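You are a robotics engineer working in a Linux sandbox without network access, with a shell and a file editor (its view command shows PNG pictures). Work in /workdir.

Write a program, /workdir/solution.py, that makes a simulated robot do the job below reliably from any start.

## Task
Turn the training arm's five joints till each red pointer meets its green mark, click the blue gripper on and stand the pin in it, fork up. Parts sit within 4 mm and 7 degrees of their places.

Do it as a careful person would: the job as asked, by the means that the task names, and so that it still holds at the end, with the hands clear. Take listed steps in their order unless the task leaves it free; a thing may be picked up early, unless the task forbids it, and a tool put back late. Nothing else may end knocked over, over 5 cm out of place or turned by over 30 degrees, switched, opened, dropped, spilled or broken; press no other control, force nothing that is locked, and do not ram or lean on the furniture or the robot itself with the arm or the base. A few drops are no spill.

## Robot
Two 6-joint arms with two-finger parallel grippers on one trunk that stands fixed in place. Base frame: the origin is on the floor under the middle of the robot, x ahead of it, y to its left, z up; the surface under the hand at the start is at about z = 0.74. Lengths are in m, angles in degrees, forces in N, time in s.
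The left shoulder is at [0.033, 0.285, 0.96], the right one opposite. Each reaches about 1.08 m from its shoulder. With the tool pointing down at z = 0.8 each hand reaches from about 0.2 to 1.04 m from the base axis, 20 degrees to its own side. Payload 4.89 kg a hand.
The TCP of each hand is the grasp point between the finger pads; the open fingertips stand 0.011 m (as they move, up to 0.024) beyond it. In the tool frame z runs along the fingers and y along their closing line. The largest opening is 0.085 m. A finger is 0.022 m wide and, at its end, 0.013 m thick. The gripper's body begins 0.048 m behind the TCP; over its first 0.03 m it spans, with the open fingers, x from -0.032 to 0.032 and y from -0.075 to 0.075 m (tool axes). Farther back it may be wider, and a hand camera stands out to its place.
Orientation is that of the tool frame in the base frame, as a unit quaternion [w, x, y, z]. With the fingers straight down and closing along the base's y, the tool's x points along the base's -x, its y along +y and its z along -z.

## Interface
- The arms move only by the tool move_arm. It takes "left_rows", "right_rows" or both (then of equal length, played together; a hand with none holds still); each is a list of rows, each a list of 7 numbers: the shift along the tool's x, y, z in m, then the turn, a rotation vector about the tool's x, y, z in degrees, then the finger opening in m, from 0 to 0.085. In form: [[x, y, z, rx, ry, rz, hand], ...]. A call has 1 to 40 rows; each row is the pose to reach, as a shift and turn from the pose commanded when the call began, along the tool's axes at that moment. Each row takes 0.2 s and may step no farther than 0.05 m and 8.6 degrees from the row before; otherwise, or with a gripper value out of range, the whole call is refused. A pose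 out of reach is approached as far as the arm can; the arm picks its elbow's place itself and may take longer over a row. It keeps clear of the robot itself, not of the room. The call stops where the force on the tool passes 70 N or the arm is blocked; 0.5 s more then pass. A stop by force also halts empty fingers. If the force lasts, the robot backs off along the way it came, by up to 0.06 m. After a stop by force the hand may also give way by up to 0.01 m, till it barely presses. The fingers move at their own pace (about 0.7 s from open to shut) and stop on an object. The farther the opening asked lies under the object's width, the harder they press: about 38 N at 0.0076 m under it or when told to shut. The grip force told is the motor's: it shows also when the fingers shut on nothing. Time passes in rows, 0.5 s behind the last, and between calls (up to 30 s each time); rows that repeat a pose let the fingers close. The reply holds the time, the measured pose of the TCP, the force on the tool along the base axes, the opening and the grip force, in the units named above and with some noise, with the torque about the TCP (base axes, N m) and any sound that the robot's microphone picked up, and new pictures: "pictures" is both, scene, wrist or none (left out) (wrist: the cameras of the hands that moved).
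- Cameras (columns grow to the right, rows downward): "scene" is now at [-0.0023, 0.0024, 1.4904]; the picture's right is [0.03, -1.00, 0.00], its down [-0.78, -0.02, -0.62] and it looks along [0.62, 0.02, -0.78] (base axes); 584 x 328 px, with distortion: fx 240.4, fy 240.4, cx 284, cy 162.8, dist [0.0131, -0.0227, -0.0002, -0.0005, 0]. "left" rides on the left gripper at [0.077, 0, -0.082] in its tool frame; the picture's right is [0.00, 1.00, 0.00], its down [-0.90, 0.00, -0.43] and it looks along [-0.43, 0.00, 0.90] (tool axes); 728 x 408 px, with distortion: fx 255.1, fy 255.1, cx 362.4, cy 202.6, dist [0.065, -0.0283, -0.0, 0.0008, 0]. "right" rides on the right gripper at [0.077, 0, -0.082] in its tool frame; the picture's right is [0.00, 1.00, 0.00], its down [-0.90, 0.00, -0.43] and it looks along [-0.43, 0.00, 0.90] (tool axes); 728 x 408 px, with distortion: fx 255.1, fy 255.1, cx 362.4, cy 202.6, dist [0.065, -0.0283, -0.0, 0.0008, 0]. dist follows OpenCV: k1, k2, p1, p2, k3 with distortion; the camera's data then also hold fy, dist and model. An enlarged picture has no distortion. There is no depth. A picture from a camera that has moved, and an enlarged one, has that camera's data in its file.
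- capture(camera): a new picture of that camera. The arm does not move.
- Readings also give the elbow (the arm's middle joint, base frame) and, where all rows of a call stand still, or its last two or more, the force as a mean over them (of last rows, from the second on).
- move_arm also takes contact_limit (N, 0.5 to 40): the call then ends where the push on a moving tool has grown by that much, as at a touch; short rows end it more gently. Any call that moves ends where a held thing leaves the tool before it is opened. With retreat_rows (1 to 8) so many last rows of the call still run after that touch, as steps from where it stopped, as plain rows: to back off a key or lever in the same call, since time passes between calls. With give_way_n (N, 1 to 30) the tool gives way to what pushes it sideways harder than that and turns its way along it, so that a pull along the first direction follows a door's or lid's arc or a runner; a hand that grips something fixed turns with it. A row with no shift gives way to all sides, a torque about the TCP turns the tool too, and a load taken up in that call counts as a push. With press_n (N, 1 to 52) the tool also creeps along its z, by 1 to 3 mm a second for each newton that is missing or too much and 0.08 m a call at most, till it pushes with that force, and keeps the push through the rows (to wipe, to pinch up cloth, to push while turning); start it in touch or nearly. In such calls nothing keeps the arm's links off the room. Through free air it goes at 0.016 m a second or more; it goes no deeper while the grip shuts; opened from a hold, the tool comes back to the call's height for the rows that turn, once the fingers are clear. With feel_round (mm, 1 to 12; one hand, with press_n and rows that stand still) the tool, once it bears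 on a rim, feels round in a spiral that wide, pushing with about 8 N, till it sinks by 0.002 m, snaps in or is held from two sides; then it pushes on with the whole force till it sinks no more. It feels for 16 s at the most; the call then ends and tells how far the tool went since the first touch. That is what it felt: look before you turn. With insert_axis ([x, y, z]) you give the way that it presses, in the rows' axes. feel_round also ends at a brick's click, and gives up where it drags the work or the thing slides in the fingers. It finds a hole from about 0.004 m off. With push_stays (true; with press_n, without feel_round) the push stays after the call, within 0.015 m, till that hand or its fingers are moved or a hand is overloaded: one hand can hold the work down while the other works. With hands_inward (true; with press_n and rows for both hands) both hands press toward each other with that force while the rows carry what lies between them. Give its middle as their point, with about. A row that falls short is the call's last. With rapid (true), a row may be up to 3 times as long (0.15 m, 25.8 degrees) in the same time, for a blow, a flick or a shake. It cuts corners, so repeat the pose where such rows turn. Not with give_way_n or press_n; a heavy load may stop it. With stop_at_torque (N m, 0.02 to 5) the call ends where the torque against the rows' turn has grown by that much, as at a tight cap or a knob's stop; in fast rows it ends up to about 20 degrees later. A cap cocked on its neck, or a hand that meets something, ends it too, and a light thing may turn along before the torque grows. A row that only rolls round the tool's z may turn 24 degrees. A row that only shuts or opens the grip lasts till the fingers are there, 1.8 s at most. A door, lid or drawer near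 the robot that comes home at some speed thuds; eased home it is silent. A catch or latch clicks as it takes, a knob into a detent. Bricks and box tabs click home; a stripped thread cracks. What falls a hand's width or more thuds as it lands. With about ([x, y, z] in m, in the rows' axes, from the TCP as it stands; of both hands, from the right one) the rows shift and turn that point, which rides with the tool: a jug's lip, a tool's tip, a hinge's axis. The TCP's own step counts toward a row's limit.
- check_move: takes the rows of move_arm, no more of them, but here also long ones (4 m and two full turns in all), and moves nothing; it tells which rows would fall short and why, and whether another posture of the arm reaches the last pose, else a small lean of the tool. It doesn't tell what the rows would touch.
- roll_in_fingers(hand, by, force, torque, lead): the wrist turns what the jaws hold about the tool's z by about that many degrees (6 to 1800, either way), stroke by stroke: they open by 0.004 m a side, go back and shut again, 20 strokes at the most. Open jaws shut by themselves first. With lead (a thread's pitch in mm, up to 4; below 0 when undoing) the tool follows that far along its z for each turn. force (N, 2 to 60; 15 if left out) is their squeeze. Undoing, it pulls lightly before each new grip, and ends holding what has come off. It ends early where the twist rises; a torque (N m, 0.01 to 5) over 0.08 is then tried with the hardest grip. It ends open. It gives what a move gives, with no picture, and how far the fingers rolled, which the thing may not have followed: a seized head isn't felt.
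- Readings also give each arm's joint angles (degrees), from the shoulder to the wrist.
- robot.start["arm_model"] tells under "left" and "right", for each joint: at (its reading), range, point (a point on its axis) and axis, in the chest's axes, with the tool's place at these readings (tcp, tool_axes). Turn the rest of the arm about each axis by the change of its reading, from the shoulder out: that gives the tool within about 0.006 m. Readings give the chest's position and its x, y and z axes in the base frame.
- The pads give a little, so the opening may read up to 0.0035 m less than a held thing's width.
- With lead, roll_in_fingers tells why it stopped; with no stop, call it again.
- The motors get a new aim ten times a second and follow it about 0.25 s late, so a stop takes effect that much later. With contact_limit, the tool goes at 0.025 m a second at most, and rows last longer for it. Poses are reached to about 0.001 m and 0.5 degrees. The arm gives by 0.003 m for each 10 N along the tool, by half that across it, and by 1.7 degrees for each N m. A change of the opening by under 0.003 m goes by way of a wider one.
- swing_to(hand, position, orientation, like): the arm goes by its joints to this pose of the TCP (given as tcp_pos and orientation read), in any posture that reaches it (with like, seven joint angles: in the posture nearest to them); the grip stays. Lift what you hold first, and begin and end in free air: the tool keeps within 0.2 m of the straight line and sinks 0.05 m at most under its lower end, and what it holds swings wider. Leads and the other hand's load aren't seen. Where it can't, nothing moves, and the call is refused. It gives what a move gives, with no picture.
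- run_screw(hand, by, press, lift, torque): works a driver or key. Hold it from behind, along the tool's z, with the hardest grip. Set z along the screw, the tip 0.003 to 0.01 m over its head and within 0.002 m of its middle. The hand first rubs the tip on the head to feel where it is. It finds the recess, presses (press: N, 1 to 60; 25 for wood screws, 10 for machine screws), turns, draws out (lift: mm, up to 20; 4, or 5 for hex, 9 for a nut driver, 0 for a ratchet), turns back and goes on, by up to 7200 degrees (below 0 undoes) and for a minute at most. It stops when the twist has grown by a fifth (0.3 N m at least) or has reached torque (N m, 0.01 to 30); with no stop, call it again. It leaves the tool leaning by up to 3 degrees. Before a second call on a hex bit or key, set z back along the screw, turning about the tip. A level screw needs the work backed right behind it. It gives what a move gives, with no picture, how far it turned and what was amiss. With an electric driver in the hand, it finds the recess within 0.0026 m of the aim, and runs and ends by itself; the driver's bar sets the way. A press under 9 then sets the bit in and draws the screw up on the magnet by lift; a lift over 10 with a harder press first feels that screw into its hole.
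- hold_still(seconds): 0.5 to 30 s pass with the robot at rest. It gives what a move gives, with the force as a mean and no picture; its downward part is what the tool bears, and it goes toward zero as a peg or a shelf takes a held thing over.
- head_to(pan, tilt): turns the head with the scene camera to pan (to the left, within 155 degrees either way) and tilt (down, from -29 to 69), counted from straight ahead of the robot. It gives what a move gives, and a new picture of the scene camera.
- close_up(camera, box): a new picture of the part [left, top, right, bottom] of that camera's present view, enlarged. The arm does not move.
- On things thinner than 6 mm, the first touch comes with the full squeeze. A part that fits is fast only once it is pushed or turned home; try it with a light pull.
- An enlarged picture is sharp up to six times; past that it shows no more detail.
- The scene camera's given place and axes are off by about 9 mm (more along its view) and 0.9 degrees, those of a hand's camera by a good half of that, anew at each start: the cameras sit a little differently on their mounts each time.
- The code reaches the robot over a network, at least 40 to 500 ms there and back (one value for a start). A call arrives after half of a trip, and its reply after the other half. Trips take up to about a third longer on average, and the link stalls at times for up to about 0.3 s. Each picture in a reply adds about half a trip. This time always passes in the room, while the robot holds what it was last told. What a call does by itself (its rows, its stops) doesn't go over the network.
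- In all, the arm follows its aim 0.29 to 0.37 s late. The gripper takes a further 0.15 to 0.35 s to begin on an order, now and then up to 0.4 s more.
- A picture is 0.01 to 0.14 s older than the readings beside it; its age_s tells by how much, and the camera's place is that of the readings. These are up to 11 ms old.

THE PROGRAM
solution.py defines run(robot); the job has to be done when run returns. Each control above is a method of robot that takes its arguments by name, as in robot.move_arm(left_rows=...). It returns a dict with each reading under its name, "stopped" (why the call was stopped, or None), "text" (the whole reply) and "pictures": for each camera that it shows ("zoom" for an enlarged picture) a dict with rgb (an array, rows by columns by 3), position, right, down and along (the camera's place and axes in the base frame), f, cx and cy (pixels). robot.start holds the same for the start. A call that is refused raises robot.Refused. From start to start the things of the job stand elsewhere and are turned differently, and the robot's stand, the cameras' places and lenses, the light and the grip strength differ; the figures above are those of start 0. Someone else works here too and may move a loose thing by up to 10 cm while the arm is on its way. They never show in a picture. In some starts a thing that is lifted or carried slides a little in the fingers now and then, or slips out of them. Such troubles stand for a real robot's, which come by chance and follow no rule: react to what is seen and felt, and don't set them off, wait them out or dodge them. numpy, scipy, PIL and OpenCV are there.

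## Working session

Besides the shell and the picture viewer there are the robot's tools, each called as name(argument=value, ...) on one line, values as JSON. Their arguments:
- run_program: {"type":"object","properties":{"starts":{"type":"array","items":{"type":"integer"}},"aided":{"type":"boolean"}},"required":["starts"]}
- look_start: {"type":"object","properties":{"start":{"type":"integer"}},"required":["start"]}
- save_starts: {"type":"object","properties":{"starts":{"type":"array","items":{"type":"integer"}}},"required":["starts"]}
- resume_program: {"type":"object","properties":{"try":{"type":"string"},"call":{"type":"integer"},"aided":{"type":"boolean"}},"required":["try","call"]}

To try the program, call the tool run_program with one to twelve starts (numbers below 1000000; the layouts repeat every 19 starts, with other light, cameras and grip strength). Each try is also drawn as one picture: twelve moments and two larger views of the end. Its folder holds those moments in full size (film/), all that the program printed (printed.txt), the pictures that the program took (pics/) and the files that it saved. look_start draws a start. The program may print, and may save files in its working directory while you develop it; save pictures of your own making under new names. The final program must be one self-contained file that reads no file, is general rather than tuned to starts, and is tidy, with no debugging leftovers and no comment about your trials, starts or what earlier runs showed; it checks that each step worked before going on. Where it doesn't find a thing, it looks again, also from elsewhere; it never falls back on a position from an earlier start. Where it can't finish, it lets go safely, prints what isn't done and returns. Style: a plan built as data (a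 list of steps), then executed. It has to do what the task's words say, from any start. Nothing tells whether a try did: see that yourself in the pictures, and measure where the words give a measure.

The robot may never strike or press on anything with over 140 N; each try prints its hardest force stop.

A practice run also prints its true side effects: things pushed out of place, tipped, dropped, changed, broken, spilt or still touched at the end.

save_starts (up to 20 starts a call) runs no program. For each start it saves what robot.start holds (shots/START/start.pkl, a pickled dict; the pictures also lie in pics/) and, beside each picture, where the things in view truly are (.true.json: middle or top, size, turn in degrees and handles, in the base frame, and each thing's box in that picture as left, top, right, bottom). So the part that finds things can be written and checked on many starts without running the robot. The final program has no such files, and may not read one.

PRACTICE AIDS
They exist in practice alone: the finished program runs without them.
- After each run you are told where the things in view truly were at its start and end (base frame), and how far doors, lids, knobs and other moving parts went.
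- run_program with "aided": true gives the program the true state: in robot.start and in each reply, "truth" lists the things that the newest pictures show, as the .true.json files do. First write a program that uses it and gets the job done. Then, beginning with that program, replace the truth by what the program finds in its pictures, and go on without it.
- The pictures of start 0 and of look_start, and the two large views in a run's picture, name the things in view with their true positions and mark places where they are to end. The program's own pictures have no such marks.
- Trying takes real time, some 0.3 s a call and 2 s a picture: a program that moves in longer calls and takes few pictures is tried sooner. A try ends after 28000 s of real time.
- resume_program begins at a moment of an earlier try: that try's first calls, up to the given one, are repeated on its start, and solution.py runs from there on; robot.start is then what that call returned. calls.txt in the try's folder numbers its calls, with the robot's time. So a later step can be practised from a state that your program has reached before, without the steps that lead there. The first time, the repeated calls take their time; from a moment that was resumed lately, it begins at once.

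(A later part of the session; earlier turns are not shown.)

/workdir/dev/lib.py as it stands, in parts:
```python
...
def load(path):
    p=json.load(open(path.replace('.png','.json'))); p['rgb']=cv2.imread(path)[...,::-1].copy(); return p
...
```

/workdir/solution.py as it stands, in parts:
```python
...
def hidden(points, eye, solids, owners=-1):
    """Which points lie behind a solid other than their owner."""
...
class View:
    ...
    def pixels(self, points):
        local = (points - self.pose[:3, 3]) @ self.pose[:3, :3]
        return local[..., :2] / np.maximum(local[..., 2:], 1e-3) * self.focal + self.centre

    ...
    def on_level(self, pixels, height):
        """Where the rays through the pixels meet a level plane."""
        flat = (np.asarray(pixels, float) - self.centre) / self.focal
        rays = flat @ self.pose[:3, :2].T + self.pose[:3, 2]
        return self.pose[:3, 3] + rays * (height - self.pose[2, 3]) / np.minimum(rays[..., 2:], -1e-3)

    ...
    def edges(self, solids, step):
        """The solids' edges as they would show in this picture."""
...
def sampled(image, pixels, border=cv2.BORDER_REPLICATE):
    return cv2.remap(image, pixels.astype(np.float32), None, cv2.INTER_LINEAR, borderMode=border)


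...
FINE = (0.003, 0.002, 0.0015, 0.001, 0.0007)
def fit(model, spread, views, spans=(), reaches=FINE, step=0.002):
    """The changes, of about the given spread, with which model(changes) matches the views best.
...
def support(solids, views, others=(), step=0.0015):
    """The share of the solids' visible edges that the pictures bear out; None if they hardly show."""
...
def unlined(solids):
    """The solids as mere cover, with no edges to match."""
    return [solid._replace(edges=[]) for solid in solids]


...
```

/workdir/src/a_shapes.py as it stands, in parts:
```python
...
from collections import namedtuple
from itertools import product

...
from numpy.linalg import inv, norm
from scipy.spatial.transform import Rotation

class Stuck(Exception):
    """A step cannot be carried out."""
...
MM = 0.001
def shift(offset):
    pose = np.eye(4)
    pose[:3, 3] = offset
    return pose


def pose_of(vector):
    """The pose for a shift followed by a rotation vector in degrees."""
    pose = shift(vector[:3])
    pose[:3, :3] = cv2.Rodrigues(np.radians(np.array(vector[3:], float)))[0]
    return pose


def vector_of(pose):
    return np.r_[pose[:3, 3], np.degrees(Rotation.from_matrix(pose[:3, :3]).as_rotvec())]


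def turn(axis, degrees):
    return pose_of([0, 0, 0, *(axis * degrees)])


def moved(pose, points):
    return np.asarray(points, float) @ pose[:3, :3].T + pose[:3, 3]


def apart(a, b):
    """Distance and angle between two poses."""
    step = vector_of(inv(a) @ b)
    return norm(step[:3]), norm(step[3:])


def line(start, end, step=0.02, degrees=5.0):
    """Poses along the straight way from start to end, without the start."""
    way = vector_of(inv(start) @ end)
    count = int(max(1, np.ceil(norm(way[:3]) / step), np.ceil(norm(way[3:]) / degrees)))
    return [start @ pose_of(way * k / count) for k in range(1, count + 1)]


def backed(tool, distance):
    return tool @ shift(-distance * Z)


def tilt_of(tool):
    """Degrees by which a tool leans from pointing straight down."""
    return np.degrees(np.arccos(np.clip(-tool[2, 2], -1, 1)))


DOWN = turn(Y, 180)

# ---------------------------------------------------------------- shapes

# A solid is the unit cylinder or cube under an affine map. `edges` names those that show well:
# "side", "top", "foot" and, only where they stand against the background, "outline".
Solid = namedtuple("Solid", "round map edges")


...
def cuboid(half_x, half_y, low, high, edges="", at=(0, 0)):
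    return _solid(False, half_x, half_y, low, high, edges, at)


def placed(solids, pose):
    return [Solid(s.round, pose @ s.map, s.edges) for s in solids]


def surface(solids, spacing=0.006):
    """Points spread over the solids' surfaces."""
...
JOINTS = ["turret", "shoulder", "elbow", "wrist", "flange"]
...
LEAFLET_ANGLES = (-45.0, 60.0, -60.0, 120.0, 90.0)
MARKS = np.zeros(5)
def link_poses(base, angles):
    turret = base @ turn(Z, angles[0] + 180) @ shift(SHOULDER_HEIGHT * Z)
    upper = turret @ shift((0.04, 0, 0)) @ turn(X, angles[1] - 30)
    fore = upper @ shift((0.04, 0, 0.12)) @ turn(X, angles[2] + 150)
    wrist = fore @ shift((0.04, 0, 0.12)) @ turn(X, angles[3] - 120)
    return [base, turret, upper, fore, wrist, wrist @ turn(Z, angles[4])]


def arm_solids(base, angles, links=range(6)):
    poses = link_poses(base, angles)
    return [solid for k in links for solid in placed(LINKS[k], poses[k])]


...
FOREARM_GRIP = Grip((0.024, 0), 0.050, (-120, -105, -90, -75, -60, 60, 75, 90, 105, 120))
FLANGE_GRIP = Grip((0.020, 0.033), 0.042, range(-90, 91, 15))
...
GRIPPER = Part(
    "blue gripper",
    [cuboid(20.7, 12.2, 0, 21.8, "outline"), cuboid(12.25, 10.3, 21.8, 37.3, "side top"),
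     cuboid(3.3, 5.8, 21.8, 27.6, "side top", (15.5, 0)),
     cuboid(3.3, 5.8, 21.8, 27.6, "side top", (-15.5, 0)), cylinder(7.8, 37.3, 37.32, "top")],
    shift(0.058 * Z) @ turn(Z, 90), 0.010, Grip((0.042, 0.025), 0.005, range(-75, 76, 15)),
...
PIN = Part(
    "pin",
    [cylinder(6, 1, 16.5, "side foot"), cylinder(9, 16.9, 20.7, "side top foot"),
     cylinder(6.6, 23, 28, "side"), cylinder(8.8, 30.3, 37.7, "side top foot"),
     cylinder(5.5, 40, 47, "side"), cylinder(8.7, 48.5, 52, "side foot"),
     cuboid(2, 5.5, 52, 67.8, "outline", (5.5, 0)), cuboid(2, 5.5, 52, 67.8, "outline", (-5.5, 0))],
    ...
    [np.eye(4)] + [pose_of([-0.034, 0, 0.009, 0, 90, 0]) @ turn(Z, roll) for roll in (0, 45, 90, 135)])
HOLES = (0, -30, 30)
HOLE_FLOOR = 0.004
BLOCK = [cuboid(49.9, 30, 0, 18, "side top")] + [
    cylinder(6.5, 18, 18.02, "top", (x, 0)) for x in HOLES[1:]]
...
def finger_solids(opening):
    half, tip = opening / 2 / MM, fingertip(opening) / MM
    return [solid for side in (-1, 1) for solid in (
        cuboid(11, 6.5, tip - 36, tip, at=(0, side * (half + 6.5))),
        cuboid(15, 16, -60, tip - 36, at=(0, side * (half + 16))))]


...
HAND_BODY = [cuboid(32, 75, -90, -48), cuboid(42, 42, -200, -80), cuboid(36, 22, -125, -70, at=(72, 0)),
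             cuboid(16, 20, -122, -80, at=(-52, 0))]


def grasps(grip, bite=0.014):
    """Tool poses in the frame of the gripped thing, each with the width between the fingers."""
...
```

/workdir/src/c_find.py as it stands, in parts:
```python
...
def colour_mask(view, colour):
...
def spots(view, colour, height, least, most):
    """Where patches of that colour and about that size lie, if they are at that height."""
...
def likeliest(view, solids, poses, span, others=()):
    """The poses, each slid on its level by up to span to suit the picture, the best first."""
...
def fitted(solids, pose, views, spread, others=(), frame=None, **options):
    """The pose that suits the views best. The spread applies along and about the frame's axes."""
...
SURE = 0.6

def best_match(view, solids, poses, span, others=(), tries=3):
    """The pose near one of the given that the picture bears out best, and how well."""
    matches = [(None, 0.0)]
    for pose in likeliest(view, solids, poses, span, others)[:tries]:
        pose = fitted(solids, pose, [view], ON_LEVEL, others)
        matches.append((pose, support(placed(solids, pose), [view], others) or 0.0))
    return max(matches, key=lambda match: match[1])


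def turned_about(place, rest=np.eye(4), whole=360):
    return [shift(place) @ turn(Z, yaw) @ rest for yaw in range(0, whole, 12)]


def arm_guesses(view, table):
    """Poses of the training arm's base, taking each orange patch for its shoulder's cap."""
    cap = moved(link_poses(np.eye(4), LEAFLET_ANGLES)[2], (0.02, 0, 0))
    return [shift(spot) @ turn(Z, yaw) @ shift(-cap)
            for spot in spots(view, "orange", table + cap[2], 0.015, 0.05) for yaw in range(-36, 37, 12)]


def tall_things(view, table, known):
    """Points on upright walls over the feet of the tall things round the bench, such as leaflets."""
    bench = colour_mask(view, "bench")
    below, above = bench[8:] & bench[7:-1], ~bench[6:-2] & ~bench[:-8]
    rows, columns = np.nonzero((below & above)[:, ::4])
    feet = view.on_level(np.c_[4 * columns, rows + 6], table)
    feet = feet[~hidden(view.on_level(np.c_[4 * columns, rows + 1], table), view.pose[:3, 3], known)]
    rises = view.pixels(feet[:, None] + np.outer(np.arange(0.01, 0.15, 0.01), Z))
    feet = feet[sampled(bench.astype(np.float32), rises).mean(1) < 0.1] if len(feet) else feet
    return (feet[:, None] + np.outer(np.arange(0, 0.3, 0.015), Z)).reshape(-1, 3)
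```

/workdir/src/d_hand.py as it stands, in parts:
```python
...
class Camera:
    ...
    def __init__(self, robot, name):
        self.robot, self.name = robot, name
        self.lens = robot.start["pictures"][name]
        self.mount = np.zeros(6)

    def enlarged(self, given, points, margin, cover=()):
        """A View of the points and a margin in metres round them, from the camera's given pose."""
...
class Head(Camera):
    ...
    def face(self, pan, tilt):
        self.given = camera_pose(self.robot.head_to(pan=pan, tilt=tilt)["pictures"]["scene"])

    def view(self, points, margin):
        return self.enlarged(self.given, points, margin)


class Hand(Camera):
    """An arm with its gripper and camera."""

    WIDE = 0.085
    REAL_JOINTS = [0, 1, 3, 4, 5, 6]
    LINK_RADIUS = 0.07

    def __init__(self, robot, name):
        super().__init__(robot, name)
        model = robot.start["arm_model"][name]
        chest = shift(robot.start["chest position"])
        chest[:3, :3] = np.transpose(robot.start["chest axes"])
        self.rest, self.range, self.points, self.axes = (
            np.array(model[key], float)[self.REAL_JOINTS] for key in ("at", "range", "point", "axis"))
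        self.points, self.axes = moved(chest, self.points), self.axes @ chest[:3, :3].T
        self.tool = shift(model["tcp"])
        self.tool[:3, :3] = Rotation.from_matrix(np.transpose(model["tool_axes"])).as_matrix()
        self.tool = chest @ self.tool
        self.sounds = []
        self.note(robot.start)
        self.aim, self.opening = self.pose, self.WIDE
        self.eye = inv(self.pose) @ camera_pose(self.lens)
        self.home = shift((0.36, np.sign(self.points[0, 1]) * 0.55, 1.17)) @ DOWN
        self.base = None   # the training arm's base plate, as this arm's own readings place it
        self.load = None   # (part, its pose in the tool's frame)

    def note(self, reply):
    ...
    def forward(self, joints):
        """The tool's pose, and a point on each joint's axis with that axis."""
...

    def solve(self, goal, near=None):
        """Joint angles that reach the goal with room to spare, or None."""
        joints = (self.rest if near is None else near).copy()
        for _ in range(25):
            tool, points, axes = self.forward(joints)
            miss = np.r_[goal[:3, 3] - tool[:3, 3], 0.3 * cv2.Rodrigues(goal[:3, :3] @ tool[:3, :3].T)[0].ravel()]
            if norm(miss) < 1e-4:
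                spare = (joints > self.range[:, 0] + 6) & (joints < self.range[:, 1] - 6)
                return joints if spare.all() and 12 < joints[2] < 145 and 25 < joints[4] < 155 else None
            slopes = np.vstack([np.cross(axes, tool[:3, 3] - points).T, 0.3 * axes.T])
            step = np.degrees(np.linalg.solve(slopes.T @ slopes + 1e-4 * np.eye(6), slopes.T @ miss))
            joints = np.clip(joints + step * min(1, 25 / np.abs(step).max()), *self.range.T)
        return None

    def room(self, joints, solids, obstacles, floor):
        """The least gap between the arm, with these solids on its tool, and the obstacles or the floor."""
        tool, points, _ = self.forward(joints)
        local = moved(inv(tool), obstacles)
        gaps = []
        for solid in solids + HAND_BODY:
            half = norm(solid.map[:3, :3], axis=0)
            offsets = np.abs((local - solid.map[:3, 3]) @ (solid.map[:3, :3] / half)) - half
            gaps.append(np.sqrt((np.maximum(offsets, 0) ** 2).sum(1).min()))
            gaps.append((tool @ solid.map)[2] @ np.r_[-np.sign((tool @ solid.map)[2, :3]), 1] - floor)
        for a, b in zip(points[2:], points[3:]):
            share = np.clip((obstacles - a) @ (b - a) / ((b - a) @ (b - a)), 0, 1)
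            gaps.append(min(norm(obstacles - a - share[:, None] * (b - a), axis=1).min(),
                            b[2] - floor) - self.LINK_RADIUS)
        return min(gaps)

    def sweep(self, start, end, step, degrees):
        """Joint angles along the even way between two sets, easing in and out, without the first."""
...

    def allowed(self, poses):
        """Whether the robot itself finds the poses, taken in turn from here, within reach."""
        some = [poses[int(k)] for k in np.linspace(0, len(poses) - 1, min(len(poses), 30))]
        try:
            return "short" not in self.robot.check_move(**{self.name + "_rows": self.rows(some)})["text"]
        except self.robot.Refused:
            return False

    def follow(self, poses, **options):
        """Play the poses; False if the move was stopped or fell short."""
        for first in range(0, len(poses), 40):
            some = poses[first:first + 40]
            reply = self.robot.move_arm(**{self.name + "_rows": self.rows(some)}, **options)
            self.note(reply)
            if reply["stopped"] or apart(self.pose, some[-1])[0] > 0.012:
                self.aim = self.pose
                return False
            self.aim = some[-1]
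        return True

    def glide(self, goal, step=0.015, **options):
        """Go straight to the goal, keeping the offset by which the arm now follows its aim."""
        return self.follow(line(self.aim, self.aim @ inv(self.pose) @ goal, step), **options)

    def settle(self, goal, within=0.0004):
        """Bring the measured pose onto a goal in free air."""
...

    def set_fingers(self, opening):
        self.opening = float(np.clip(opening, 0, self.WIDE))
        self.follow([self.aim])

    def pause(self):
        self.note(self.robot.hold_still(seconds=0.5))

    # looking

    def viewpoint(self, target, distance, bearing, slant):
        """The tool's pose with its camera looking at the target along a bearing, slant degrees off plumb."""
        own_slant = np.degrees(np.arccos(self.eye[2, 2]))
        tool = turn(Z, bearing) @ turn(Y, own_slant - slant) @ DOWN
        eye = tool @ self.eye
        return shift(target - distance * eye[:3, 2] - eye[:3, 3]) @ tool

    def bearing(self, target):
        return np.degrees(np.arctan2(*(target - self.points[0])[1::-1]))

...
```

View /tmp/m3.png

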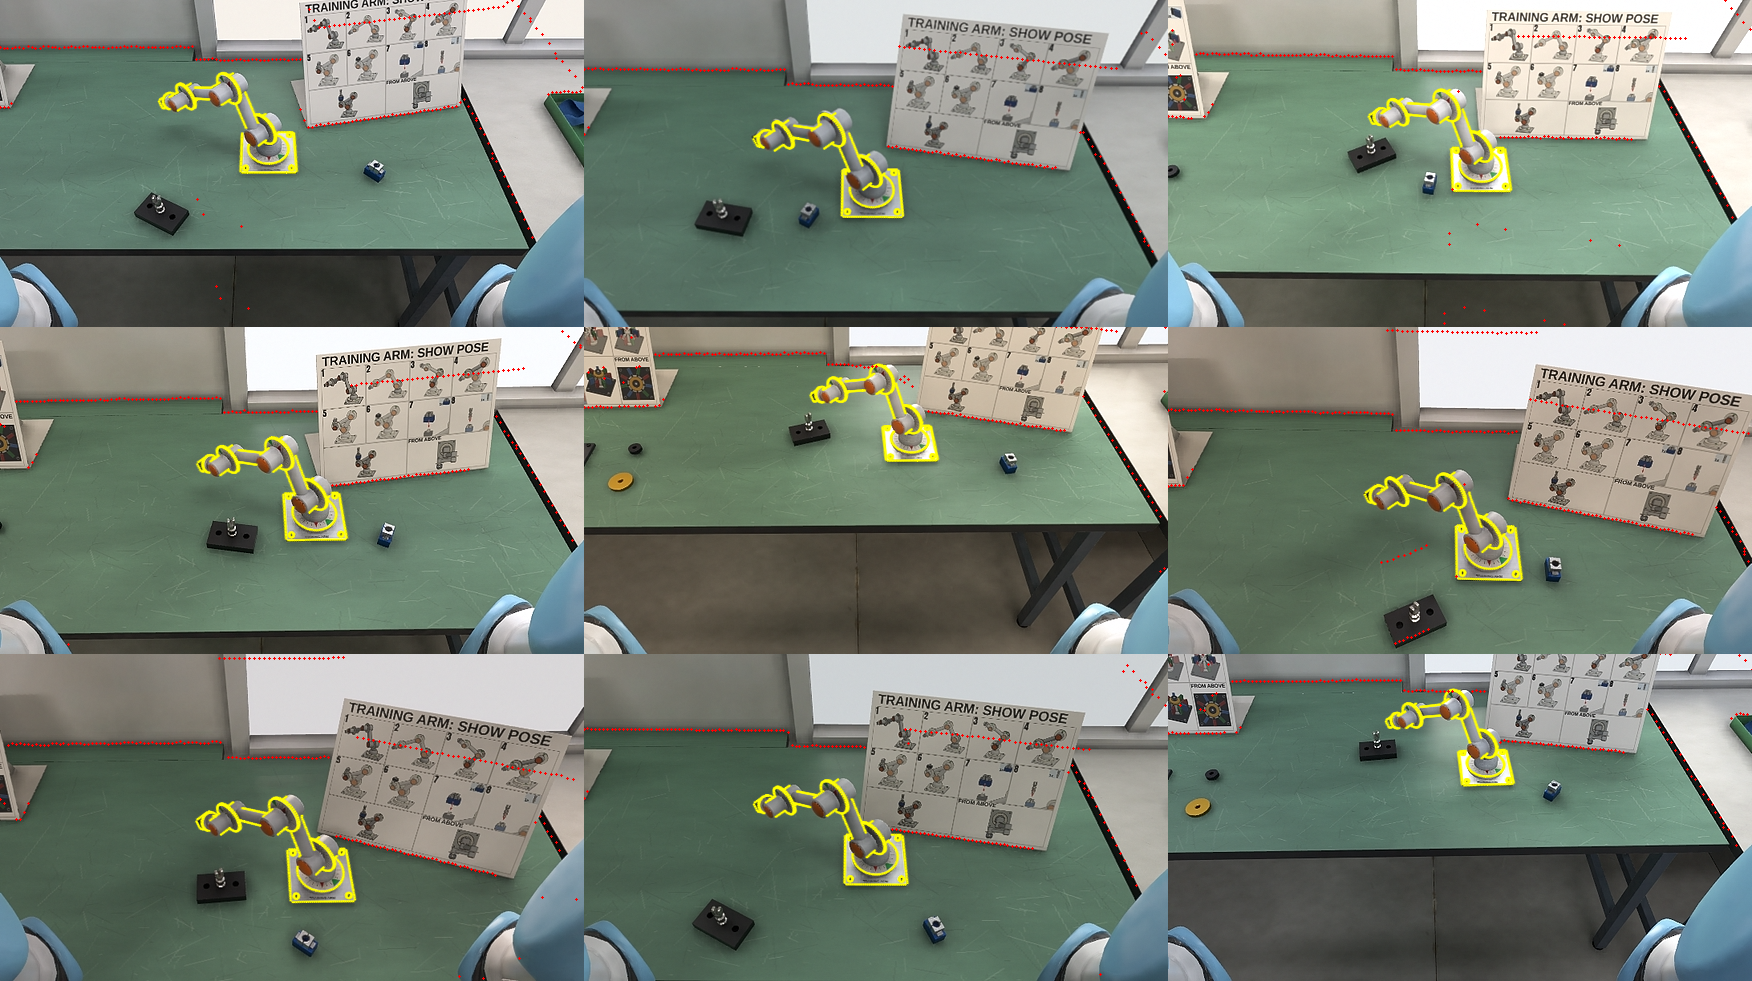

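```bash
cd /workdir; python3 - <<'E'
s=open('src/c_find.py').read()
a=s.index('def tall_things')
s=s[:a]+'''def leaflet_walls(view, table, known):
    """Points on upright walls over the lower edges of tall, bright things such as the leaflets."""
    bench = cv2.medianBlur(colour_mask(view, "bench").astype(np.uint8), 5)
    light = cv2.blur(view.rgb.mean(2), (3, 3))
    rows, columns = np.nonzero(((bench[5:-3] > bench[4:-4]) & (light[:-8] > 1.15 * light[8:]))[:, ::4])
    feet = view.on_level(np.c_[4 * columns, rows + 5], table)
    feet = feet[~hidden(feet, view.pose[:3, 3], known)]
    walls = feet[:, None] + np.outer(np.arange(0, 0.3, 0.015), Z)
    if len(walls):
        walls = walls[sampled(bench, view.pixels(walls[:, 1:12])).mean(1) < 0.1]
    return walls.reshape(-1, 3)


'''
open('src/c_find.py','w').write(s)
s=open('src/d_hand.py').read()
a=s.index('    def allowed'); b=s.index('    def follow')
s=s[:a]+s[b:]
s=s.replace('''    def solve(self, goal, near=None):
        """Joint angles that reach the goal with room to spare, or None."""''','''    def solve(self, goal, near=None):
        """Joint angles that reach the goal, or None."""''')
s=s.replace('''                spare = (joints > self.range[:, 0] + 6) & (joints < self.range[:, 1] - 6)
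                return joints if spare.all() and 12 < joints[2] < 145 and 25 < joints[4] < 155 else None
''','''                return joints
''')
s=s.replace('''    def room(self, joints, solids, obstacles, floor):
        """The least gap between the arm, with these solids on its tool, and the obstacles or the floor."""
''','''    def room(self, joints, solids, obstacles, floor):
        """The least gap between the arm, with these solids on its tool, and the obstacles or the floor."""
        if joints is None or (joints < self.EASY[0]).any() or (joints > self.EASY[1]).any():
            return -1.0
''')
s=s.replace('''    LINK_RADIUS = 0.07
''','''    EASY = np.array([(-120, -80, 14, 15, 25, -168), (120, 100, 139, 200, 155, 168)])
    LINK_RADIUS = 0.07
''')
s=s.replace('''        self.base = None   # the training arm's base plate, as this arm's own readings place it
        self.load = None   # (part, its pose in the tool's frame)
''','''        self.load = None   # (part, its pose in the tool's frame)
''')
s=s.replace('''        self.mount = np.zeros(6)
''','''        self.mount = np.zeros(6)
        self.base = None   # the training arm's base plate as this camera places it, once calibrated
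''')
a=s.index('    def set_fingers')
s=s[:a]+'''    def relax(self, free_force):
        """Give way until the hand no longer pushes on what it grips."""
        for _ in range(3):
            self.pause()
            push = (self.force - free_force) @ self.pose[:3, :3]
            if norm(push) < 1.5:
                break
            self.follow([self.aim @ shift(np.clip(push * self.GIVE, -0.003, 0.003))])

    def set_fingers(self, opening):
        self.opening = float(np.clip(opening, 0, self.WIDE))
        self.follow([self.aim])

    def pause(self):
        self.note(self.robot.hold_still(seconds=0.5))

    def outline(self):
        """The solids that ride on the tool."""
        return finger_solids(self.width) + (placed(self.load[0].solids, self.load[1]) if self.load else [])

'''+s[s.index('    # looking'):]
s=s.replace('''    LINK_RADIUS = 0.07
''','''    LINK_RADIUS = 0.07
    GIVE = np.array([0.00015, 0.00015, 0.0003])
''')
a=s.index('    def bearing'); b=s.index('    def view(self, points, margin):\n        self.pause')
s=s[:a]+s[b:]
open('src/d_hand.py','w').write(s)
s=open('src/a_shapes.py').read()
s=s.replace('from scipy.spatial.transform','from scipy.optimize import least_squares\nfrom scipy.spatial.transform')
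s=s.replace('''HOLES = (0''','''# For each joint: the link that is gripped to turn it, how, and by how many degrees at a stroke.
HANDLES = [(3, FOREARM_GRIP, 65)] * 3 + [(5, FLANGE_GRIP, 65), (5, FLANGE_GRIP, 100)]
HOLES = (0''')
s=s.replace('''             cuboid(16, 20, -122, -80, at=(-52, 0))]
''','''             cuboid(16, 20, -122, -80, at=(-52, 0))]
TRUNK = [cuboid(90, 150, 800, 1550)]
''')
open('src/a_shapes.py','w').write(s)
E
cat > src/e_job.py <<'E'
# ---------------------------------------------------------------- the job

class Job:
    """What is known of the bench, and the steps of the work."""

    TABLE = 0.74
    STAND_OFF = 0.06   # where a straight approach begins
    PLAY = 0.016       # how much wider than a thing the fingers open
    ON_MARK = 3.0      # degrees

    def __init__(self, robot):
        self.head = Head(robot)
        self.hands = [Hand(robot, "right"), Hand(robot, "left")]
        self.hand = self.hands[0]
        self.base = None
        self.angles = np.array(LEAFLET_ANGLES)
        self.mounted = []
        self.loose = {}
        self.walls = np.zeros((0, 3))
        self.attempt = 0

    # what stands where

    @property
    def table(self):
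        return self.TABLE if self.base is None else self.base[2, 3]

    def flange(self, angles=None):
        return link_poses(self.base, self.angles if angles is None else angles)[5]

    def arm(self, angles=None, base=None):
        """The training arm with what is mounted on it."""
        base, angles = self.base if base is None else base, self.angles if angles is None else angles
        flange = link_poses(base, angles)[5]
        return arm_solids(base, angles) + [
            solid for part in self.mounted for solid in placed(part.solids, flange @ part.seat)]

    def things(self, angles=None, without=None):
        return self.arm(angles) + [
            solid for name, solids in self.loose.items() if name != without for solid in solids]

    def obstacles(self, angles=None, without=None):
        return np.vstack([surface(self.things(angles, without)), surface(TRUNK, 0.06), self.walls])

    # getting about

    def route(self, goal, margin=0.0):
        """Poses along a free way for the working hand to the goal, or None."""
        hand, obstacles, outline = self.hand, self.obstacles(), self.hand.outline()
        start, end = hand.solve(hand.aim, hand.joints), hand.solve(goal)

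        def room(joints):
            return hand.room(joints, outline, obstacles, self.table)

        if start is None or room(end) <= margin:
            return None
        ends = [(hand.aim, room(start)), (goal, room(end))]

        def free(joints):
            tool = hand.forward(joints)[0]
            return room(joints) > min(0.025, *(gap - 0.002 + apart(tool, pose)[0] / 8 for pose, gap in ends))

        detours = [(0, 0), (0.04, 0), (0.08, 0), (0, 0.06), (0.14, 0), (0, 0.13), (0.2, 0), (0, 0.2), (0.1, 0.2)]
        for detour in sorted(product(detours, repeat=2), key=np.sum):
            vias = [hand.solve(shift(up * Z) @ backed(pose, back), joints)
                    for (back, up), pose, joints in zip(detour, (hand.aim, goal), (start, end))]
            if all(via is not None and free(via) for via in vias):
                stops = [start, *vias, end]
                way = [joints for a, b in zip(stops, stops[1:]) for joints in hand.sweep(a, b, 0.035, 7) + [b]
                       if norm(a - b) > 0.01]
                if all(free(joints) for joints in way):
                    return [hand.forward(joints)[0] for joints in way] + [goal]
        return None

    def travel(self, goal, margin=0.0):
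        """Go to the goal; False, with nothing moved, if there is no free way."""
        way = self.route(goal, margin)
        if way and not self.hand.follow(way):
            raise Stuck(f"the {self.hand.name} hand was stopped on its way")
        return bool(way)

    def go(self, goal):
        if not self.travel(goal):
            raise Stuck(f"the {self.hand.name} hand has no free way")

    def stand_before(self, target, distance, bearing, slant):
        """Bring the hand's camera as near to that viewpoint as it can get."""
        self.hand.set_fingers(Hand.WIDE)
        return any(self.travel(self.hand.viewpoint(target, distance + more, bearing * share, slant + other), 0.025)
                   for share in (1, 0.7, 0.4) for other in (0, -12, 12, -25) for more in (0, 0.04, 0.09))

    def use(self, hand):
        """Make this the working hand."""
        if hand is not self.hand:
            self.park()
            self.hand = hand
        if hand.base is None:
            self.calibrate()
        self.base = hand.base

    def park(self):
        if apart(self.hand.pose, self.hand.home)[0] > 0.02:
            self.go(self.hand.home)

    def clear_view(self):
        """Take both hands up and to the sides."""
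        for hand in self.hands:
            raised = shift(max(0.0, self.TABLE + 0.38 - hand.aim[2, 3]) * Z) @ hand.aim
            if not hand.follow(line(hand.aim, raised, 0.035) + line(raised, hand.home, 0.035)):
                raise Stuck(f"the {hand.name} hand did not get to its side")

    # measuring the training arm

    def fit_arm(self, camera, views, place, angle, mount, **options):
        """Fit the arm to a camera's views; return its base, its angles and the camera's mount.

        place and mount are spreads as (metres, degrees), angle in degrees.
        """
        def model(changes):
            for view in views:
                view.pose = view.given @ pose_of(camera.mount + changes[11:])
            return self.arm(self.angles + changes[6:11], self.base @ pose_of(changes[:6]))

        spread = np.r_[[place[0]] * 3, 0, 0, place[1], [angle] * 5, np.repeat(mount, 3)]
        changes = fit(model, spread, views, **options)
        return self.base @ pose_of(changes[:6]), self.angles + changes[6:11], camera.mount + changes[11:]

    def link_support(self, views, link, angles):
        others = arm_solids(self.base, angles, range(link))
        return support(arm_solids(self.base, angles, [link]), views, others)

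    def arm_views(self, camera):
        poses = link_poses(self.base, self.angles)
        tip = [poses[4][:3, 3], moved(poses[5], (0, 0, 0.07 + 0.04 * len(self.mounted)))]
        return [camera.view([pose[:3, 3] for pose in poses] + tip, 0.05), camera.view(tip, 0.03)]

    def middle(self):
        return np.mean([pose[:3, 3] for pose in link_poses(self.base, self.angles)], axis=0)

    def find_arm(self):
        self.head.face(*[(0, 50), (20, 42), (-20, 42), (0, 62)][self.attempt % 4])
        solids = arm_solids(np.eye(4), self.angles)
        wide = self.head.view(BENCH, 0)
        for guess in likeliest(wide, solids, arm_guesses(wide, self.TABLE), 0.025)[:3]:
            self.base = guess
            views = self.arm_views(self.head)[:1]
            self.base = fitted(solids, guess, views, (0.01, 0.01, 0.004, 0, 0, 6), spans=(0.015,))
            if (support(self.arm(), views) or 0) > 0.4:
                self.walls = leaflet_walls(wide, self.table, self.arm())
                return
        raise Stuck("the training arm is not to be seen")

    def calibrate(self):
        """Find the working hand's camera mount, and the arm, from views all round."""
        hand, views = self.hand, []
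        for bearing, slant in ((0, 40), (55, 45), (20, 8), (-55, 45)):
            if self.stand_before(self.middle(), 0.27, bearing, slant):
                views += self.arm_views(hand)
                if len(views) == 2:
                    self.base = self.fit_arm(hand, views[:1], (0.015, 2), 0, (0, 0), spans=(0.04, 0.012))[0]
        if len(views) < 6:
            raise Stuck(f"the {hand.name} hand cannot get round the training arm")
        self.base, _, hand.mount = self.fit_arm(hand, views[::2], (0.01, 2), 0, (0.005, 0.5), spans=(0.02, 0.008))
        self.base, self.angles, hand.mount = self.fit_arm(hand, views, (0.005, 1), 2, (0.003, 0.5))
        self.confirm_angles(views)
        hand.base = self.base

    def measure_arm(self):
        """Calibrate the first hand on the arm, and the head on what that hand found."""
        self.use(self.hands[0])
        self.park()
        views = self.arm_views(self.head)[:1]
        self.head.mount = self.fit_arm(self.head, views, (0, 0), 0, (0.006, 0.6), spans=(0.04, 0.012))[2]
        self.walls = leaflet_walls(self.head.view(BENCH, 0), self.table, self.arm())

    def confirm_angles(self, views):
        """Check each link against the views; where it is not as thought, try its joint all round."""
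        for joint, name in enumerate(JOINTS):
            if (self.link_support(views, joint + 1, self.angles) or 0) < 0.45:
                tries = [self.angles + change * np.eye(5)[joint] for change in sorted(range(-180, 180, 3), key=abs)]
                self.angles = max(tries, key=lambda angles: self.link_support(views, joint + 1, angles) or 0)
                self.angles = self.fit_arm(self.hand, views, (0.0004, 0.1), 3, (0, 0))[1]
                if (self.link_support(views, joint + 1, self.angles) or 0) < 0.35:
                    raise Stuck(f"the {name} does not show clearly")

    def read_arm(self):
        """Measure the joint angles; return the views."""
        if not self.stand_before(self.middle(), 0.24, (0, 35, -35)[self.attempt % 3], 52):
            raise Stuck("there is no free place to look at the training arm from")
        views = self.arm_views(self.hand)
        self.angles = self.fit_arm(self.hand, views, (0.0004, 0.1), 3, (0, 0), reaches=(0.006, 0.004) + FINE)[1]
        self.confirm_angles(views)
        return views

    # gripping

    def fits(self, hand, tools, width, clouds):
        """Whether the hand has room at each of the poses, and on its way into the first and out of the last."""
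        tools = [*tools, backed(tools[0], self.STAND_OFF), backed(tools[-1], self.STAND_OFF)]
        fingers = finger_solids(width + self.PLAY)
        return all(hand.room(hand.solve(tool), fingers, cloud, self.table) > 0.0025
                   for tool, cloud in zip(tools, [*clouds, clouds[0], clouds[-1]]))

    def pick_one(self, options):
        """The first of the options; after setbacks, a later one."""
        some = list(islice(options, 1 + self.attempt // 2))
        return some[-1] if some else None

    def close_in(self, tool, width):
        """From the stand-off, go in and grip; return the force on the hand as it was in free air."""
        hand = self.hand
        hand.pause()
        free_force = hand.force
        if not hand.glide(tool, 0.004, contact_limit=6):
            raise Stuck("the fingers touched something on their way in")
        hand.settle(tool)
        hand.set_fingers(0)
        if abs(hand.width - width + 0.001) > 0.004:
            raise Stuck("the fingers did not close on what they should")
        return free_force

    def let_go(self, width):
        hand = self.hand
        hand.load = None
        hand.set_fingers(width + self.PLAY)
        hand.follow(line(hand.aim, backed(hand.aim, self.STAND_OFF), 0.008))

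    # turning the joints

    def felt_angles(self, link, hold, guess):
        """The joint angles that the pose of the gripping hand implies."""
        def miss(angles):
            off = vector_of(inv(link_poses(self.base, angles)[link] @ hold) @ self.hand.pose)
            return np.r_[off[:3] / MM, off[3:], (angles - guess) / 20]

        return least_squares(miss, guess, diff_step=None, x_scale=1.0).x

    def stroke(self, joint):
        """Grip the arm and lead the joint towards its mark, and the joints before it onto theirs."""
        hand, (link, grip, most), frame = self.hand, HANDLES[joint], np.eye(4)
        start, goal = self.angles, self.angles.copy()
        goal[joint] -= start[joint] / np.ceil(abs(start[joint]) / most + 1e-9)
        if link == 5 and self.mounted:
            grip, frame = GRIPPER.grip, GRIPPER.seat
        else:
            goal[:joint] = MARKS[:joint]
        stages = np.linspace(start, goal, 4)
        links = [link_poses(self.base, angles)[link] @ frame for angles in stages]
        clouds = [self.obstacles(angles) for angles in stages]
        options = sorted(grasps(grip), key=lambda grasp: awkwardness([pose @ grasp[0] for pose in links]))
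        choice = self.pick_one((grasp, width) for grasp, width in options
                               if self.fits(hand, [pose @ grasp for pose in links], width, clouds))
        if not choice:
            raise Stuck(f"there is no room to turn the {JOINTS[joint]}")
        grasp, width = choice
        hand.set_fingers(width + self.PLAY)
        self.go(backed(links[0] @ grasp, self.STAND_OFF))
        free_force = self.close_in(links[0] @ grasp, width)

        lead = inv(link_poses(self.base, start)[link]) @ hand.aim
        asked = goal
        way = np.linspace(start, goal, 2 + int(np.abs(goal - start).max() / 2.5))[1:]
        for _ in range(4):
            went = hand.follow([link_poses(self.base, angles)[link] @ lead for angles in way], contact_limit=30)
            self.angles = self.felt_angles(link, frame @ grasp, goal)
            if not went:
                raise Stuck(f"the {JOINTS[joint]} resisted")
            if np.abs(goal - self.angles).max() < 0.3:
                break
            asked = asked + np.clip(0.8 * (goal - self.angles), -1.5, 1.5)
            way = [asked]
        hand.relax(free_force)
        self.let_go(width)

    def turn_joint(self, last):
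        """Bring the joints up to this one onto their marks."""
        for _ in range(8):
            off = np.flatnonzero(np.abs(self.angles - MARKS)[:last + 1] > self.ON_MARK)
            if not len(off):
                return
            self.stroke(off[0])
            self.read_arm()
        raise Stuck("a pointer stays off its mark")

    def offset(self):
        """How far the pin's seat is from where it is with every pointer on its mark."""
        return max(apart(self.flange() @ PIN.seat @ shift(z * Z), self.flange(MARKS) @ PIN.seat @ shift(z * Z))[0]
                   for z in (0, 0.035))

    def true_up(self):
        """Take out what the joints are still off by, all at once, with the flange in the fingers."""
        for _ in range(3):
            if self.offset() < 0.0012 and np.abs(self.angles - MARKS).max() < 1.0:
                break
            self.stroke(4)
            self.read_arm()
        self.turn_joint(4)

    # finding the loose things

    def lookouts(self):
        """Cameras with a wide view of the bench, from one place after another."""
        self.park()
        for pan, tilt in ((0, 50), (10, 60)):
            self.head.face(pan, tilt)
            yield self.head, self.head.view(BENCH, 0)
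        for x, y in ((0, 0.2), (0, -0.2), (-0.15, 0), (0.12, 0.05)):
            spot = moved(self.base, (x, y, 0))
            if self.stand_before(spot, 0.38, -200 * y, 15):
                yield self.hand, self.hand.view(spot, 0.2)

    def spots_near(self, view, colour, least, most):
        """Places on the bench, round the arm, under patches of that colour and size."""
        found = spots(view, colour, self.table + 0.012, least, most) - 0.012 * Z
        distances = norm(found - self.base[:3, 3], axis=1)
        return [found[k] for k in np.argsort(distances)[:5] if distances[k] < 0.55]

    def find_block(self, camera, wide):
        self.loose.pop("block", None)
        for spot in self.spots_near(wide, "black", 0.04, 0.12):
            view = camera.view(spot + 0.02 * Z, 0.06)
            pose, share = best_match(view, BLOCK, turned_about(spot, whole=180), 0.015, self.arm())
            if share > SURE:
                self.loose["block"] = placed(BLOCK, pose)
                return pose
        return None

    def guesses(self, part, camera, wide):
        """For each place where the part may be, the poses to try there."""
        block = self.find_block(camera, wide)
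        if part is GRIPPER:
            if block is not None:
                self.loose[PIN.name] = placed(PIN.solids, block)
            places = self.spots_near(wide, "blue", 0.01, 0.05)
            yield from (turned_about(spot, whole=180) for spot in places)
        else:
            places = self.spots_near(wide, "other", 0.015, 0.05)
            for x in HOLES if block is not None else ():
                yield turned_about(moved(block, (x * MM, 0, HOLE_FLOOR)), whole=180)
        yield from ([pose for rest in part.rests for pose in turned_about(spot, rest)] for spot in places)

    def find(self, part):
        """Where the part is on the bench."""
        self.loose.pop(part.name, None)
        for camera, wide in self.lookouts():
            for poses in self.guesses(part, camera, wide):
                view = camera.view([moved(pose, (0, 0, part.seat[2, 3] / 3)) for pose in poses], 0.04)
                pose, share = best_match(view, part.solids, poses, 0.012, self.things())
                if share > SURE:
                    self.loose[part.name] = placed(part.solids, pose)
                    return pose
        raise Stuck(f"the {part.name} is not to be seen")

    # bringing a part to its seat

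    def seats(self, part):
        """The part's seat, both ways round."""
        return [self.flange() @ part.seat @ turn(Z, yaw) for yaw in (0, 180)]

    def ways_to_carry(self, part, pose, hands):
        """Hands and grasps with room both at the part and at its seat, the handiest first."""
        clouds = [self.obstacles(), self.obstacles(without=part.name)]
        options = [(hand, grasp, width, [pose @ grasp, seat @ grasp])
                   for hand in hands for grasp, width in grasps(part.grip) for seat in self.seats(part)]
        options.sort(key=lambda option: awkwardness(option[3]) + 400 * option[2] + 25 * (option[0].base is None))
        return ((hand, grasp, width) for hand, grasp, width, tools in options if self.fits(hand, tools, width, clouds))

    def fetch(self, part):
        pose = self.find(part)
        hands = self.hands
        for _ in range(4):
            choice = self.pick_one(self.ways_to_carry(part, pose, hands))
            if not choice:
                raise Stuck(f"there is no room to grip the {part.name}")
            hand, grasp, width = choice
            self.use(hand)
            hand.set_fingers(width + self.PLAY)
            self.go(backed(pose @ grasp, self.STAND_OFF))
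            view = hand.view(surface(self.loose[part.name]), 0.012)
            poses = [shift(pose[:3, 3]) @ turn(Z, yaw) @ shift(-pose[:3, 3]) @ pose for yaw in range(-84, 90, 12)]
            seen, share = best_match(view, part.solids, poses, 0.008, self.things(without=part.name))
            if share < SURE:
                raise Stuck(f"the {part.name} is no longer where it was")
            distance, angle = apart(pose, seen)
            pose, hands = seen, [hand]
            self.loose[part.name] = placed(part.solids, pose)
            if distance < 0.004 and angle < 8:
                break
        hand.follow(line(hand.aim, backed(pose @ grasp, self.STAND_OFF)))
        self.close_in(pose @ grasp, width)
        hand.load = part, inv(grasp)
        del self.loose[part.name]
        hand.follow(line(hand.aim, shift(0.03 * Z) @ hand.aim, 0.003))
        self.check_load()

    def check_load(self):
        hand = self.hand
        if hand.width < 0.008:
            part, hand.load = hand.load[0], None
            raise Stuck(f"the {part.name} slipped out of the fingers")

    def sight(self, seat, spread):
        """Measure, in one picture, the held part and its seat; return the seat."""
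        hand = self.hand
        part, held = hand.load
        view = hand.view(np.vstack([surface(placed(part.solids, hand.pose @ held)), seat[:3, 3]]), 0.012)
        self.check_load()
        pose = fitted(part.solids, hand.pose @ held, [view], spread, self.arm(), hand.pose,
                      reaches=(0.005, 0.004) + FINE)
        if (support(placed(part.solids, pose), [view], self.arm()) or 0) < 0.5:
            raise Stuck(f"the {part.name} does not show clearly in the fingers")
        hand.load = part, inv(hand.pose) @ pose
        return fitted(placed(self.arm(), inv(seat)), seat, [view], (0.001, 0.001, 0.0003, 0, 0, 0),
                      placed(part.solids, pose))

    def insert(self):
        """Lower the held part into its seat and let go."""
        hand = self.hand
        part = hand.load[0]

        def tool(seat, height):
            return seat @ shift(height * Z) @ inv(hand.load[1])

        seats = sorted(self.seats(part), key=lambda seat: awkwardness([tool(seat, 0)]))
        cloud = self.obstacles()
        seat = next((seat for seat in seats if self.fits(hand, [tool(seat, 0)], hand.width, [cloud])
                     and self.travel(tool(seat, part.depth + 0.02))), None)
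        if seat is None:
            raise Stuck(f"there is no room to bring the {part.name} to its seat")
        for gap in (0.012, 0.004, 0.002):
            seat = self.sight(seat, (0.002, 0.0004, 0.001, 0.5, 3, 0.5))
            hand.settle(tool(seat, part.depth + gap), 0.0003)
        hand.pause()
        free_force, hand.sounds = hand.force, []
        for height in np.r_[np.arange(part.depth + 0.001, 0.001, -0.001), np.arange(0.001, -0.002, -0.0003)]:
            hand.glide(tool(seat, height))
            hand.pause()
            self.check_load()
            push = (hand.force - free_force) @ seat[:3, 2]
            if "snap" in hand.sounds or push > (3.5 if part is GRIPPER else 2.0):
                break
        if height > 0.002:
            hand.follow(line(hand.aim, tool(seat, part.depth + 0.01), 0.002))
            raise Stuck(f"the {part.name} caught on the way into its seat")
        self.let_go(hand.width)

    def sits(self, part, views):
        """Whether the views show the part home in its seat."""
        seat = self.flange() @ part.seat
        others = self.arm()[:-len(part.solids)]
        pose = fitted(part.solids, seat, views, (0.001, 0.001, 0.003, 2, 2, 4), others, seat)
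        distance, angle = apart(seat, pose)
        return (support(placed(part.solids, pose), views, others) or 0) > 0.5 and distance < 0.0025 and angle < 5

    def mount(self, part):
        if not self.hand.load:
            self.fetch(part)
        self.insert()
        self.mounted.append(part)
        if not self.sits(part, self.read_arm()):
            self.mounted.remove(part)
            raise Stuck(f"the {part.name} does not sit in its place")

    # setbacks

    def recover(self):
        """After a setback: with nothing held, open the fingers and draw back."""
        hand = self.hand
        if hand.load and hand.width < 0.008:
            hand.load = None
        if self.base is not None and not hand.load:
            self.let_go(hand.width)

    def carry_out(self, step):
        for self.attempt in range(step.tries):
            try:
                return step.action(self, *step.details)
            except Stuck as setback:
                print(f"While trying to {step.words}: {setback}.")
                self.recover()
        raise Stuck(f"no luck in {step.tries} tries")


Step = namedtuple("Step", "words action details tries", defaults=((), 4))

PLAN = [
    Step("take the hands out of view", Job.clear_view),
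    Step("find the training arm", Job.find_arm),
    Step("measure the training arm", Job.measure_arm),
    *(Step(f"turn the {name} to its mark", Job.turn_joint, (joint,)) for joint, name in enumerate(JOINTS)),
    Step("true the joints up", Job.true_up),
    Step("click the blue gripper on", Job.mount, (GRIPPER,), 8),
    Step("stand the pin in the gripper", Job.mount, (PIN,), 8),
    Step("take the hands clear", Job.park),
]


def run(robot):
    job = Job(robot)
    for index, step in enumerate(PLAN):
        try:
            job.carry_out(step)
        except (Stuck, robot.Refused) as reason:
            print(f"Stopped ({reason}). Not done: " + "; ".join(step.words for step in PLAN[index:]) + ".")
            return
    print("Done: the pointers are on their marks, the gripper is on and the pin stands in it.")
E
python3 - <<'E'
s=open('/workdir/src/a_shapes.py').read()
s=s.replace('from itertools import product','from itertools import islice, product')
s=s.replace('''DOWN = turn(Y, 180)
''','''DOWN = turn(Y, 180)


def awkwardness(tools):
    """How far tool poses are from the handiest: straight down, with the camera towards the robot."""
    return max(map(tilt_of, tools)) + sum(0.1 * tilt_of(tool) + 0.05 * apart(DOWN, tool)[1] for tool in tools)

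''')
s=s.replace('''TRUNK = [''','''BENCH = [(0.2, 0.45, 0.74), (0.2, -0.5, 0.74), (1.05, 0, 0.74), (0.9, 0, 1.0)]
TRUNK = [''')
open('/workdir/src/a_shapes.py','w').write(s)
E
cat > dev/hook.py <<'E'


# ======================= dev logging
import pickle, time
np.set_printoptions(precision=2, suppress=True, linewidth=200)
LOG = open('log.txt', 'w')
KEEP = []
def log(*a):
    print(*a, file=LOG, flush=True)
def keep(tag, view, solids, others=()):
    im = view.rgb[..., ::-1].copy()
    for p in view.edges(solids + unlined(others), 0.0015).pixel:
        cv2.circle(im, tuple(int(round(v * 16)) for v in p), 10, (0, 255, 255), -1, cv2.LINE_AA, 4)
    if view.rgb.shape[1] > 600: im = cv2.rotate(im, cv2.ROTATE_180)
    cv2.putText(im, tag, (3, 14), 0, 0.5, (0, 0, 255), 1)
    cv2.imwrite(f'ov_{len(KEEP):03d}.jpg', im); KEEP.append(tag)
    return len(KEEP) - 1
def wrap(cls, name, after=None, before=None):
    f = getattr(cls, name) if cls else globals()[name]
    def g(*a, **k):
        if before: before(*a, **k)
        r = f(*a, **k)
        if after: after(r, *a, **k)
        return r
    setattr(cls, name, g) if cls else globals().__setitem__(name, g)
def v6(p):
    v = vector_of(p); return np.r_[v[:3] * 1000, v[3:]]
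TRUE = {}
NOW = [0]
def seen(r, hand, reply):
    NOW[0] = reply.get('t', 0)
    for k in reply.get('truth') or []: TRUE[k['name']] = k
    if reply.get('stopped'): log('   STOPPED', reply['stopped'][:150], hand.force)
    if 'heard:' in reply['text'] and 'snap' in reply['text'] or 'pop' in reply['text'] or 'thud' in reply['text']:
        log('   heard', [l for l in reply['text'].splitlines() if l.startswith('heard')])
wrap(Hand, 'note', seen)
wrap(Job, 'carry_out', None, lambda j, s: log('==', s.words, 't', NOW[0], 'cpu', round(time.process_time())))
wrap(Job, 'recover', None, lambda j: log('   RECOVER', j.attempt))
wrap(Job, 'calibrate', lambda r, j: log('calibrated', j.hand.name, v6(j.base), j.angles, j.hand.mount * [1000, 1000, 1000, 1, 1, 1]))
wrap(Job, 'find_arm', lambda r, j: log('arm', v6(j.base), len(j.walls)))
wrap(Job, 'confirm_angles', lambda r, j, views: log('angles', j.angles, 'offset %.1f' % (j.offset() * 1000), 'support', np.array([j.link_support(views, k, j.angles) or 0 for k in range(6)]), keep('arm', views[-2], j.arm()), keep('arm', views[-1], j.arm())))
wrap(Job, 'felt_angles', lambda r, j, *a: log('   felt', r, 'F', j.hand.force))
wrap(Job, 'close_in', lambda r, j, tool, w: log('grip', j.hand.name, 'tilt %.0f' % tilt_of(tool), 'w', w, j.hand.width, 'off', v6(inv(tool) @ j.hand.pose), 'F', j.hand.force - r, j.hand.joints.round()))
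wrap(Hand, 'relax', lambda r, h, f: log('   relaxed', h.force - f))
wrap(None, 'best_match', lambda r, view, solids, poses, span, others=(), **k: log('match', len(solids), None if r[0] is None else v6(r[0]), '%.2f' % r[1], None if r[0] is None else keep('match', view, placed(solids, r[0]), others)))
_sight = Job.sight
def sight(j, seat, *a):
    h = j.hand; held = h.load[1]; views = []
    f = h.view
    h.view = lambda *b: views.append(f(*b)) or views[-1]
    try:
        r = _sight(j, seat, *a)
    finally:
        del h.view
        if h.load:
            P = placed(h.load[0].solids, h.pose @ h.load[1])
            log('sight held', v6(h.load[1] @ inv(held)), 'support', support(P, views[-1:], j.arm()), keep('sight', views[-1], P + j.arm()))
    log('      seat', v6(r @ inv(seat))[:3])
    SEAT[:] = [r]
    return r
SEAT = []
Job.sight = sight
def loaded(r, j):
    if SEAT and j.hand.load:
        log('   at', v6(inv(SEAT[0]) @ j.hand.pose @ j.hand.load[1])[:3], 'F', j.hand.force, j.hand.width, j.hand.sounds)
wrap(Job, 'check_load', loaded)
wrap(Job, 'let_go', lambda *a: SEAT.clear())
_sits = Job.sits
def sits(j, part, views):
    r = _sits(j, part, views); seat = j.flange() @ part.seat; o = j.arm()[:-len(part.solids)]
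    p = fitted(part.solids, seat, views, (0.001, 0.001, 0.003, 2, 2, 4), o, seat)
    log('sits', r, v6(inv(seat) @ p), support(placed(part.solids, p), views, o)); return r
Job.sits = sits
E
cat > build.sh <<'E'
#!/bin/sh
cd /workdir
cat src/*.py "$@" > solution.py
python3 -c "import ast;ast.parse(open('solution.py').read())" && wc -l solution.py
E
chmod +x build.sh; ./build.sh dev/hook.py; python3 -m pyflakes solution.py 2>&1 | head
```

```text
1287 solution.py
python3.13: No module named pyflakes
```

run_program(starts=[0], aided=true)

```text
start 0: the program ran to its end; ended at 79 s after 44 calls; force stops 0; side effects: none; picture: runs/012_start0/film.png
truly, at the start (base frame, m): sample clevis pin middle [0.475, 0.222, 0.778], turned -94.0 degrees; blue gripper middle [0.587, -0.254, 0.759], turned -133.0 degrees; training arm forearm middle [0.677, 0.128, 0.908], turned to -60.0 degrees (shut -60.0, open 0.0); training arm wrist middle [0.69, 0.196, 0.875], turned to 120.0 degrees (shut 120.0, open 0.0); training arm upper link middle [0.647, 0.041, 0.888], turned to 60.0 degrees (shut 60.0, open 0.0); training arm flange middle [0.717, 0.222, 0.854], turned to 90.0 degrees (shut 90.0, open 0.0); black pin block middle [0.475, 0.222, 0.749], turned -118.0 degrees; leaflet middle [0.872, -0.298, 0.873], turned -79.0 degrees; training arm turret middle [0.654, -0.009, 0.807], turned to -45.0 degrees (shut -45.0, open 0.0)
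truly, at the end (base frame, m): sample clevis pin middle [0.475, 0.222, 0.778], turned -94.0 degrees; blue gripper middle [0.587, -0.254, 0.759], turned -133.0 degrees
truly, parts that move: training arm forearm turns from -60 (shut) to 0 (open) degrees: -60 at the start, -60 to -60 on the way, -60 at the end; training arm wrist turns from 120 (shut) to 0 (open) degrees: 120 at the start, 120 to 120 on the way, 120 at the end; training arm upper link turns from 60 (shut) to 0 (open) degrees: 60 at the start, 60 to 60 on the way, 60 at the end; training arm flange turns from 90 (shut) to 0 (open) degrees: 90 at the start, 90 to 90 on the way, 90 at the end; training arm turret turns from -45 (shut) to 0 (open) degrees: -45 at the start, -45 to -45 on the way, -45 at the end
While trying to turn the turret to its mark: there is no room to turn the turret.
While trying to turn the turret to its mark: there is no room to turn the turret.
While trying to turn the turret to its mark: there is no room to turn the turret.
While trying to turn the turret to its mark: there is no room to turn the turret.
Stopped (no luck in 4 tries). Not done: turn the turret to its mark; turn the shoulder to its mark; turn the elbow to its mark; turn the wrist to its mark; turn the flange to its mark; true the joints up; click the blue gripper on; stand the pin in the gripper; take the hands clear.
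```

```bash
cd /workdir; cat runs/012_start0/log.txt; ls runs/012_start0
```

```text
== take the hands out of view t 0.0 cpu 1
== find the training arm t 7.2 cpu 1
== measure the training arm t 7.2 cpu 2
angles [-44.91  60.04 -60.04 120.02  90.16] offset 361.1 support [0.62 0.72 0.81 0.89 0.9  0.95] 0 1
calibrated right [655.56  -9.68 738.73   0.     0.     0.27] [-44.91  60.04 -60.04 120.02  90.16] [ 6.2  -7.04 -1.89  0.22  0.73  0.26]
== turn the turret to its mark t 63.9 cpu 11
   RECOVER 0
   RECOVER 1
   RECOVER 2
   RECOVER 3
calls.txt
film
film.png
log.txt
ov_000.jpg
ov_001.jpg
pics
printed.txt
solution.py
```

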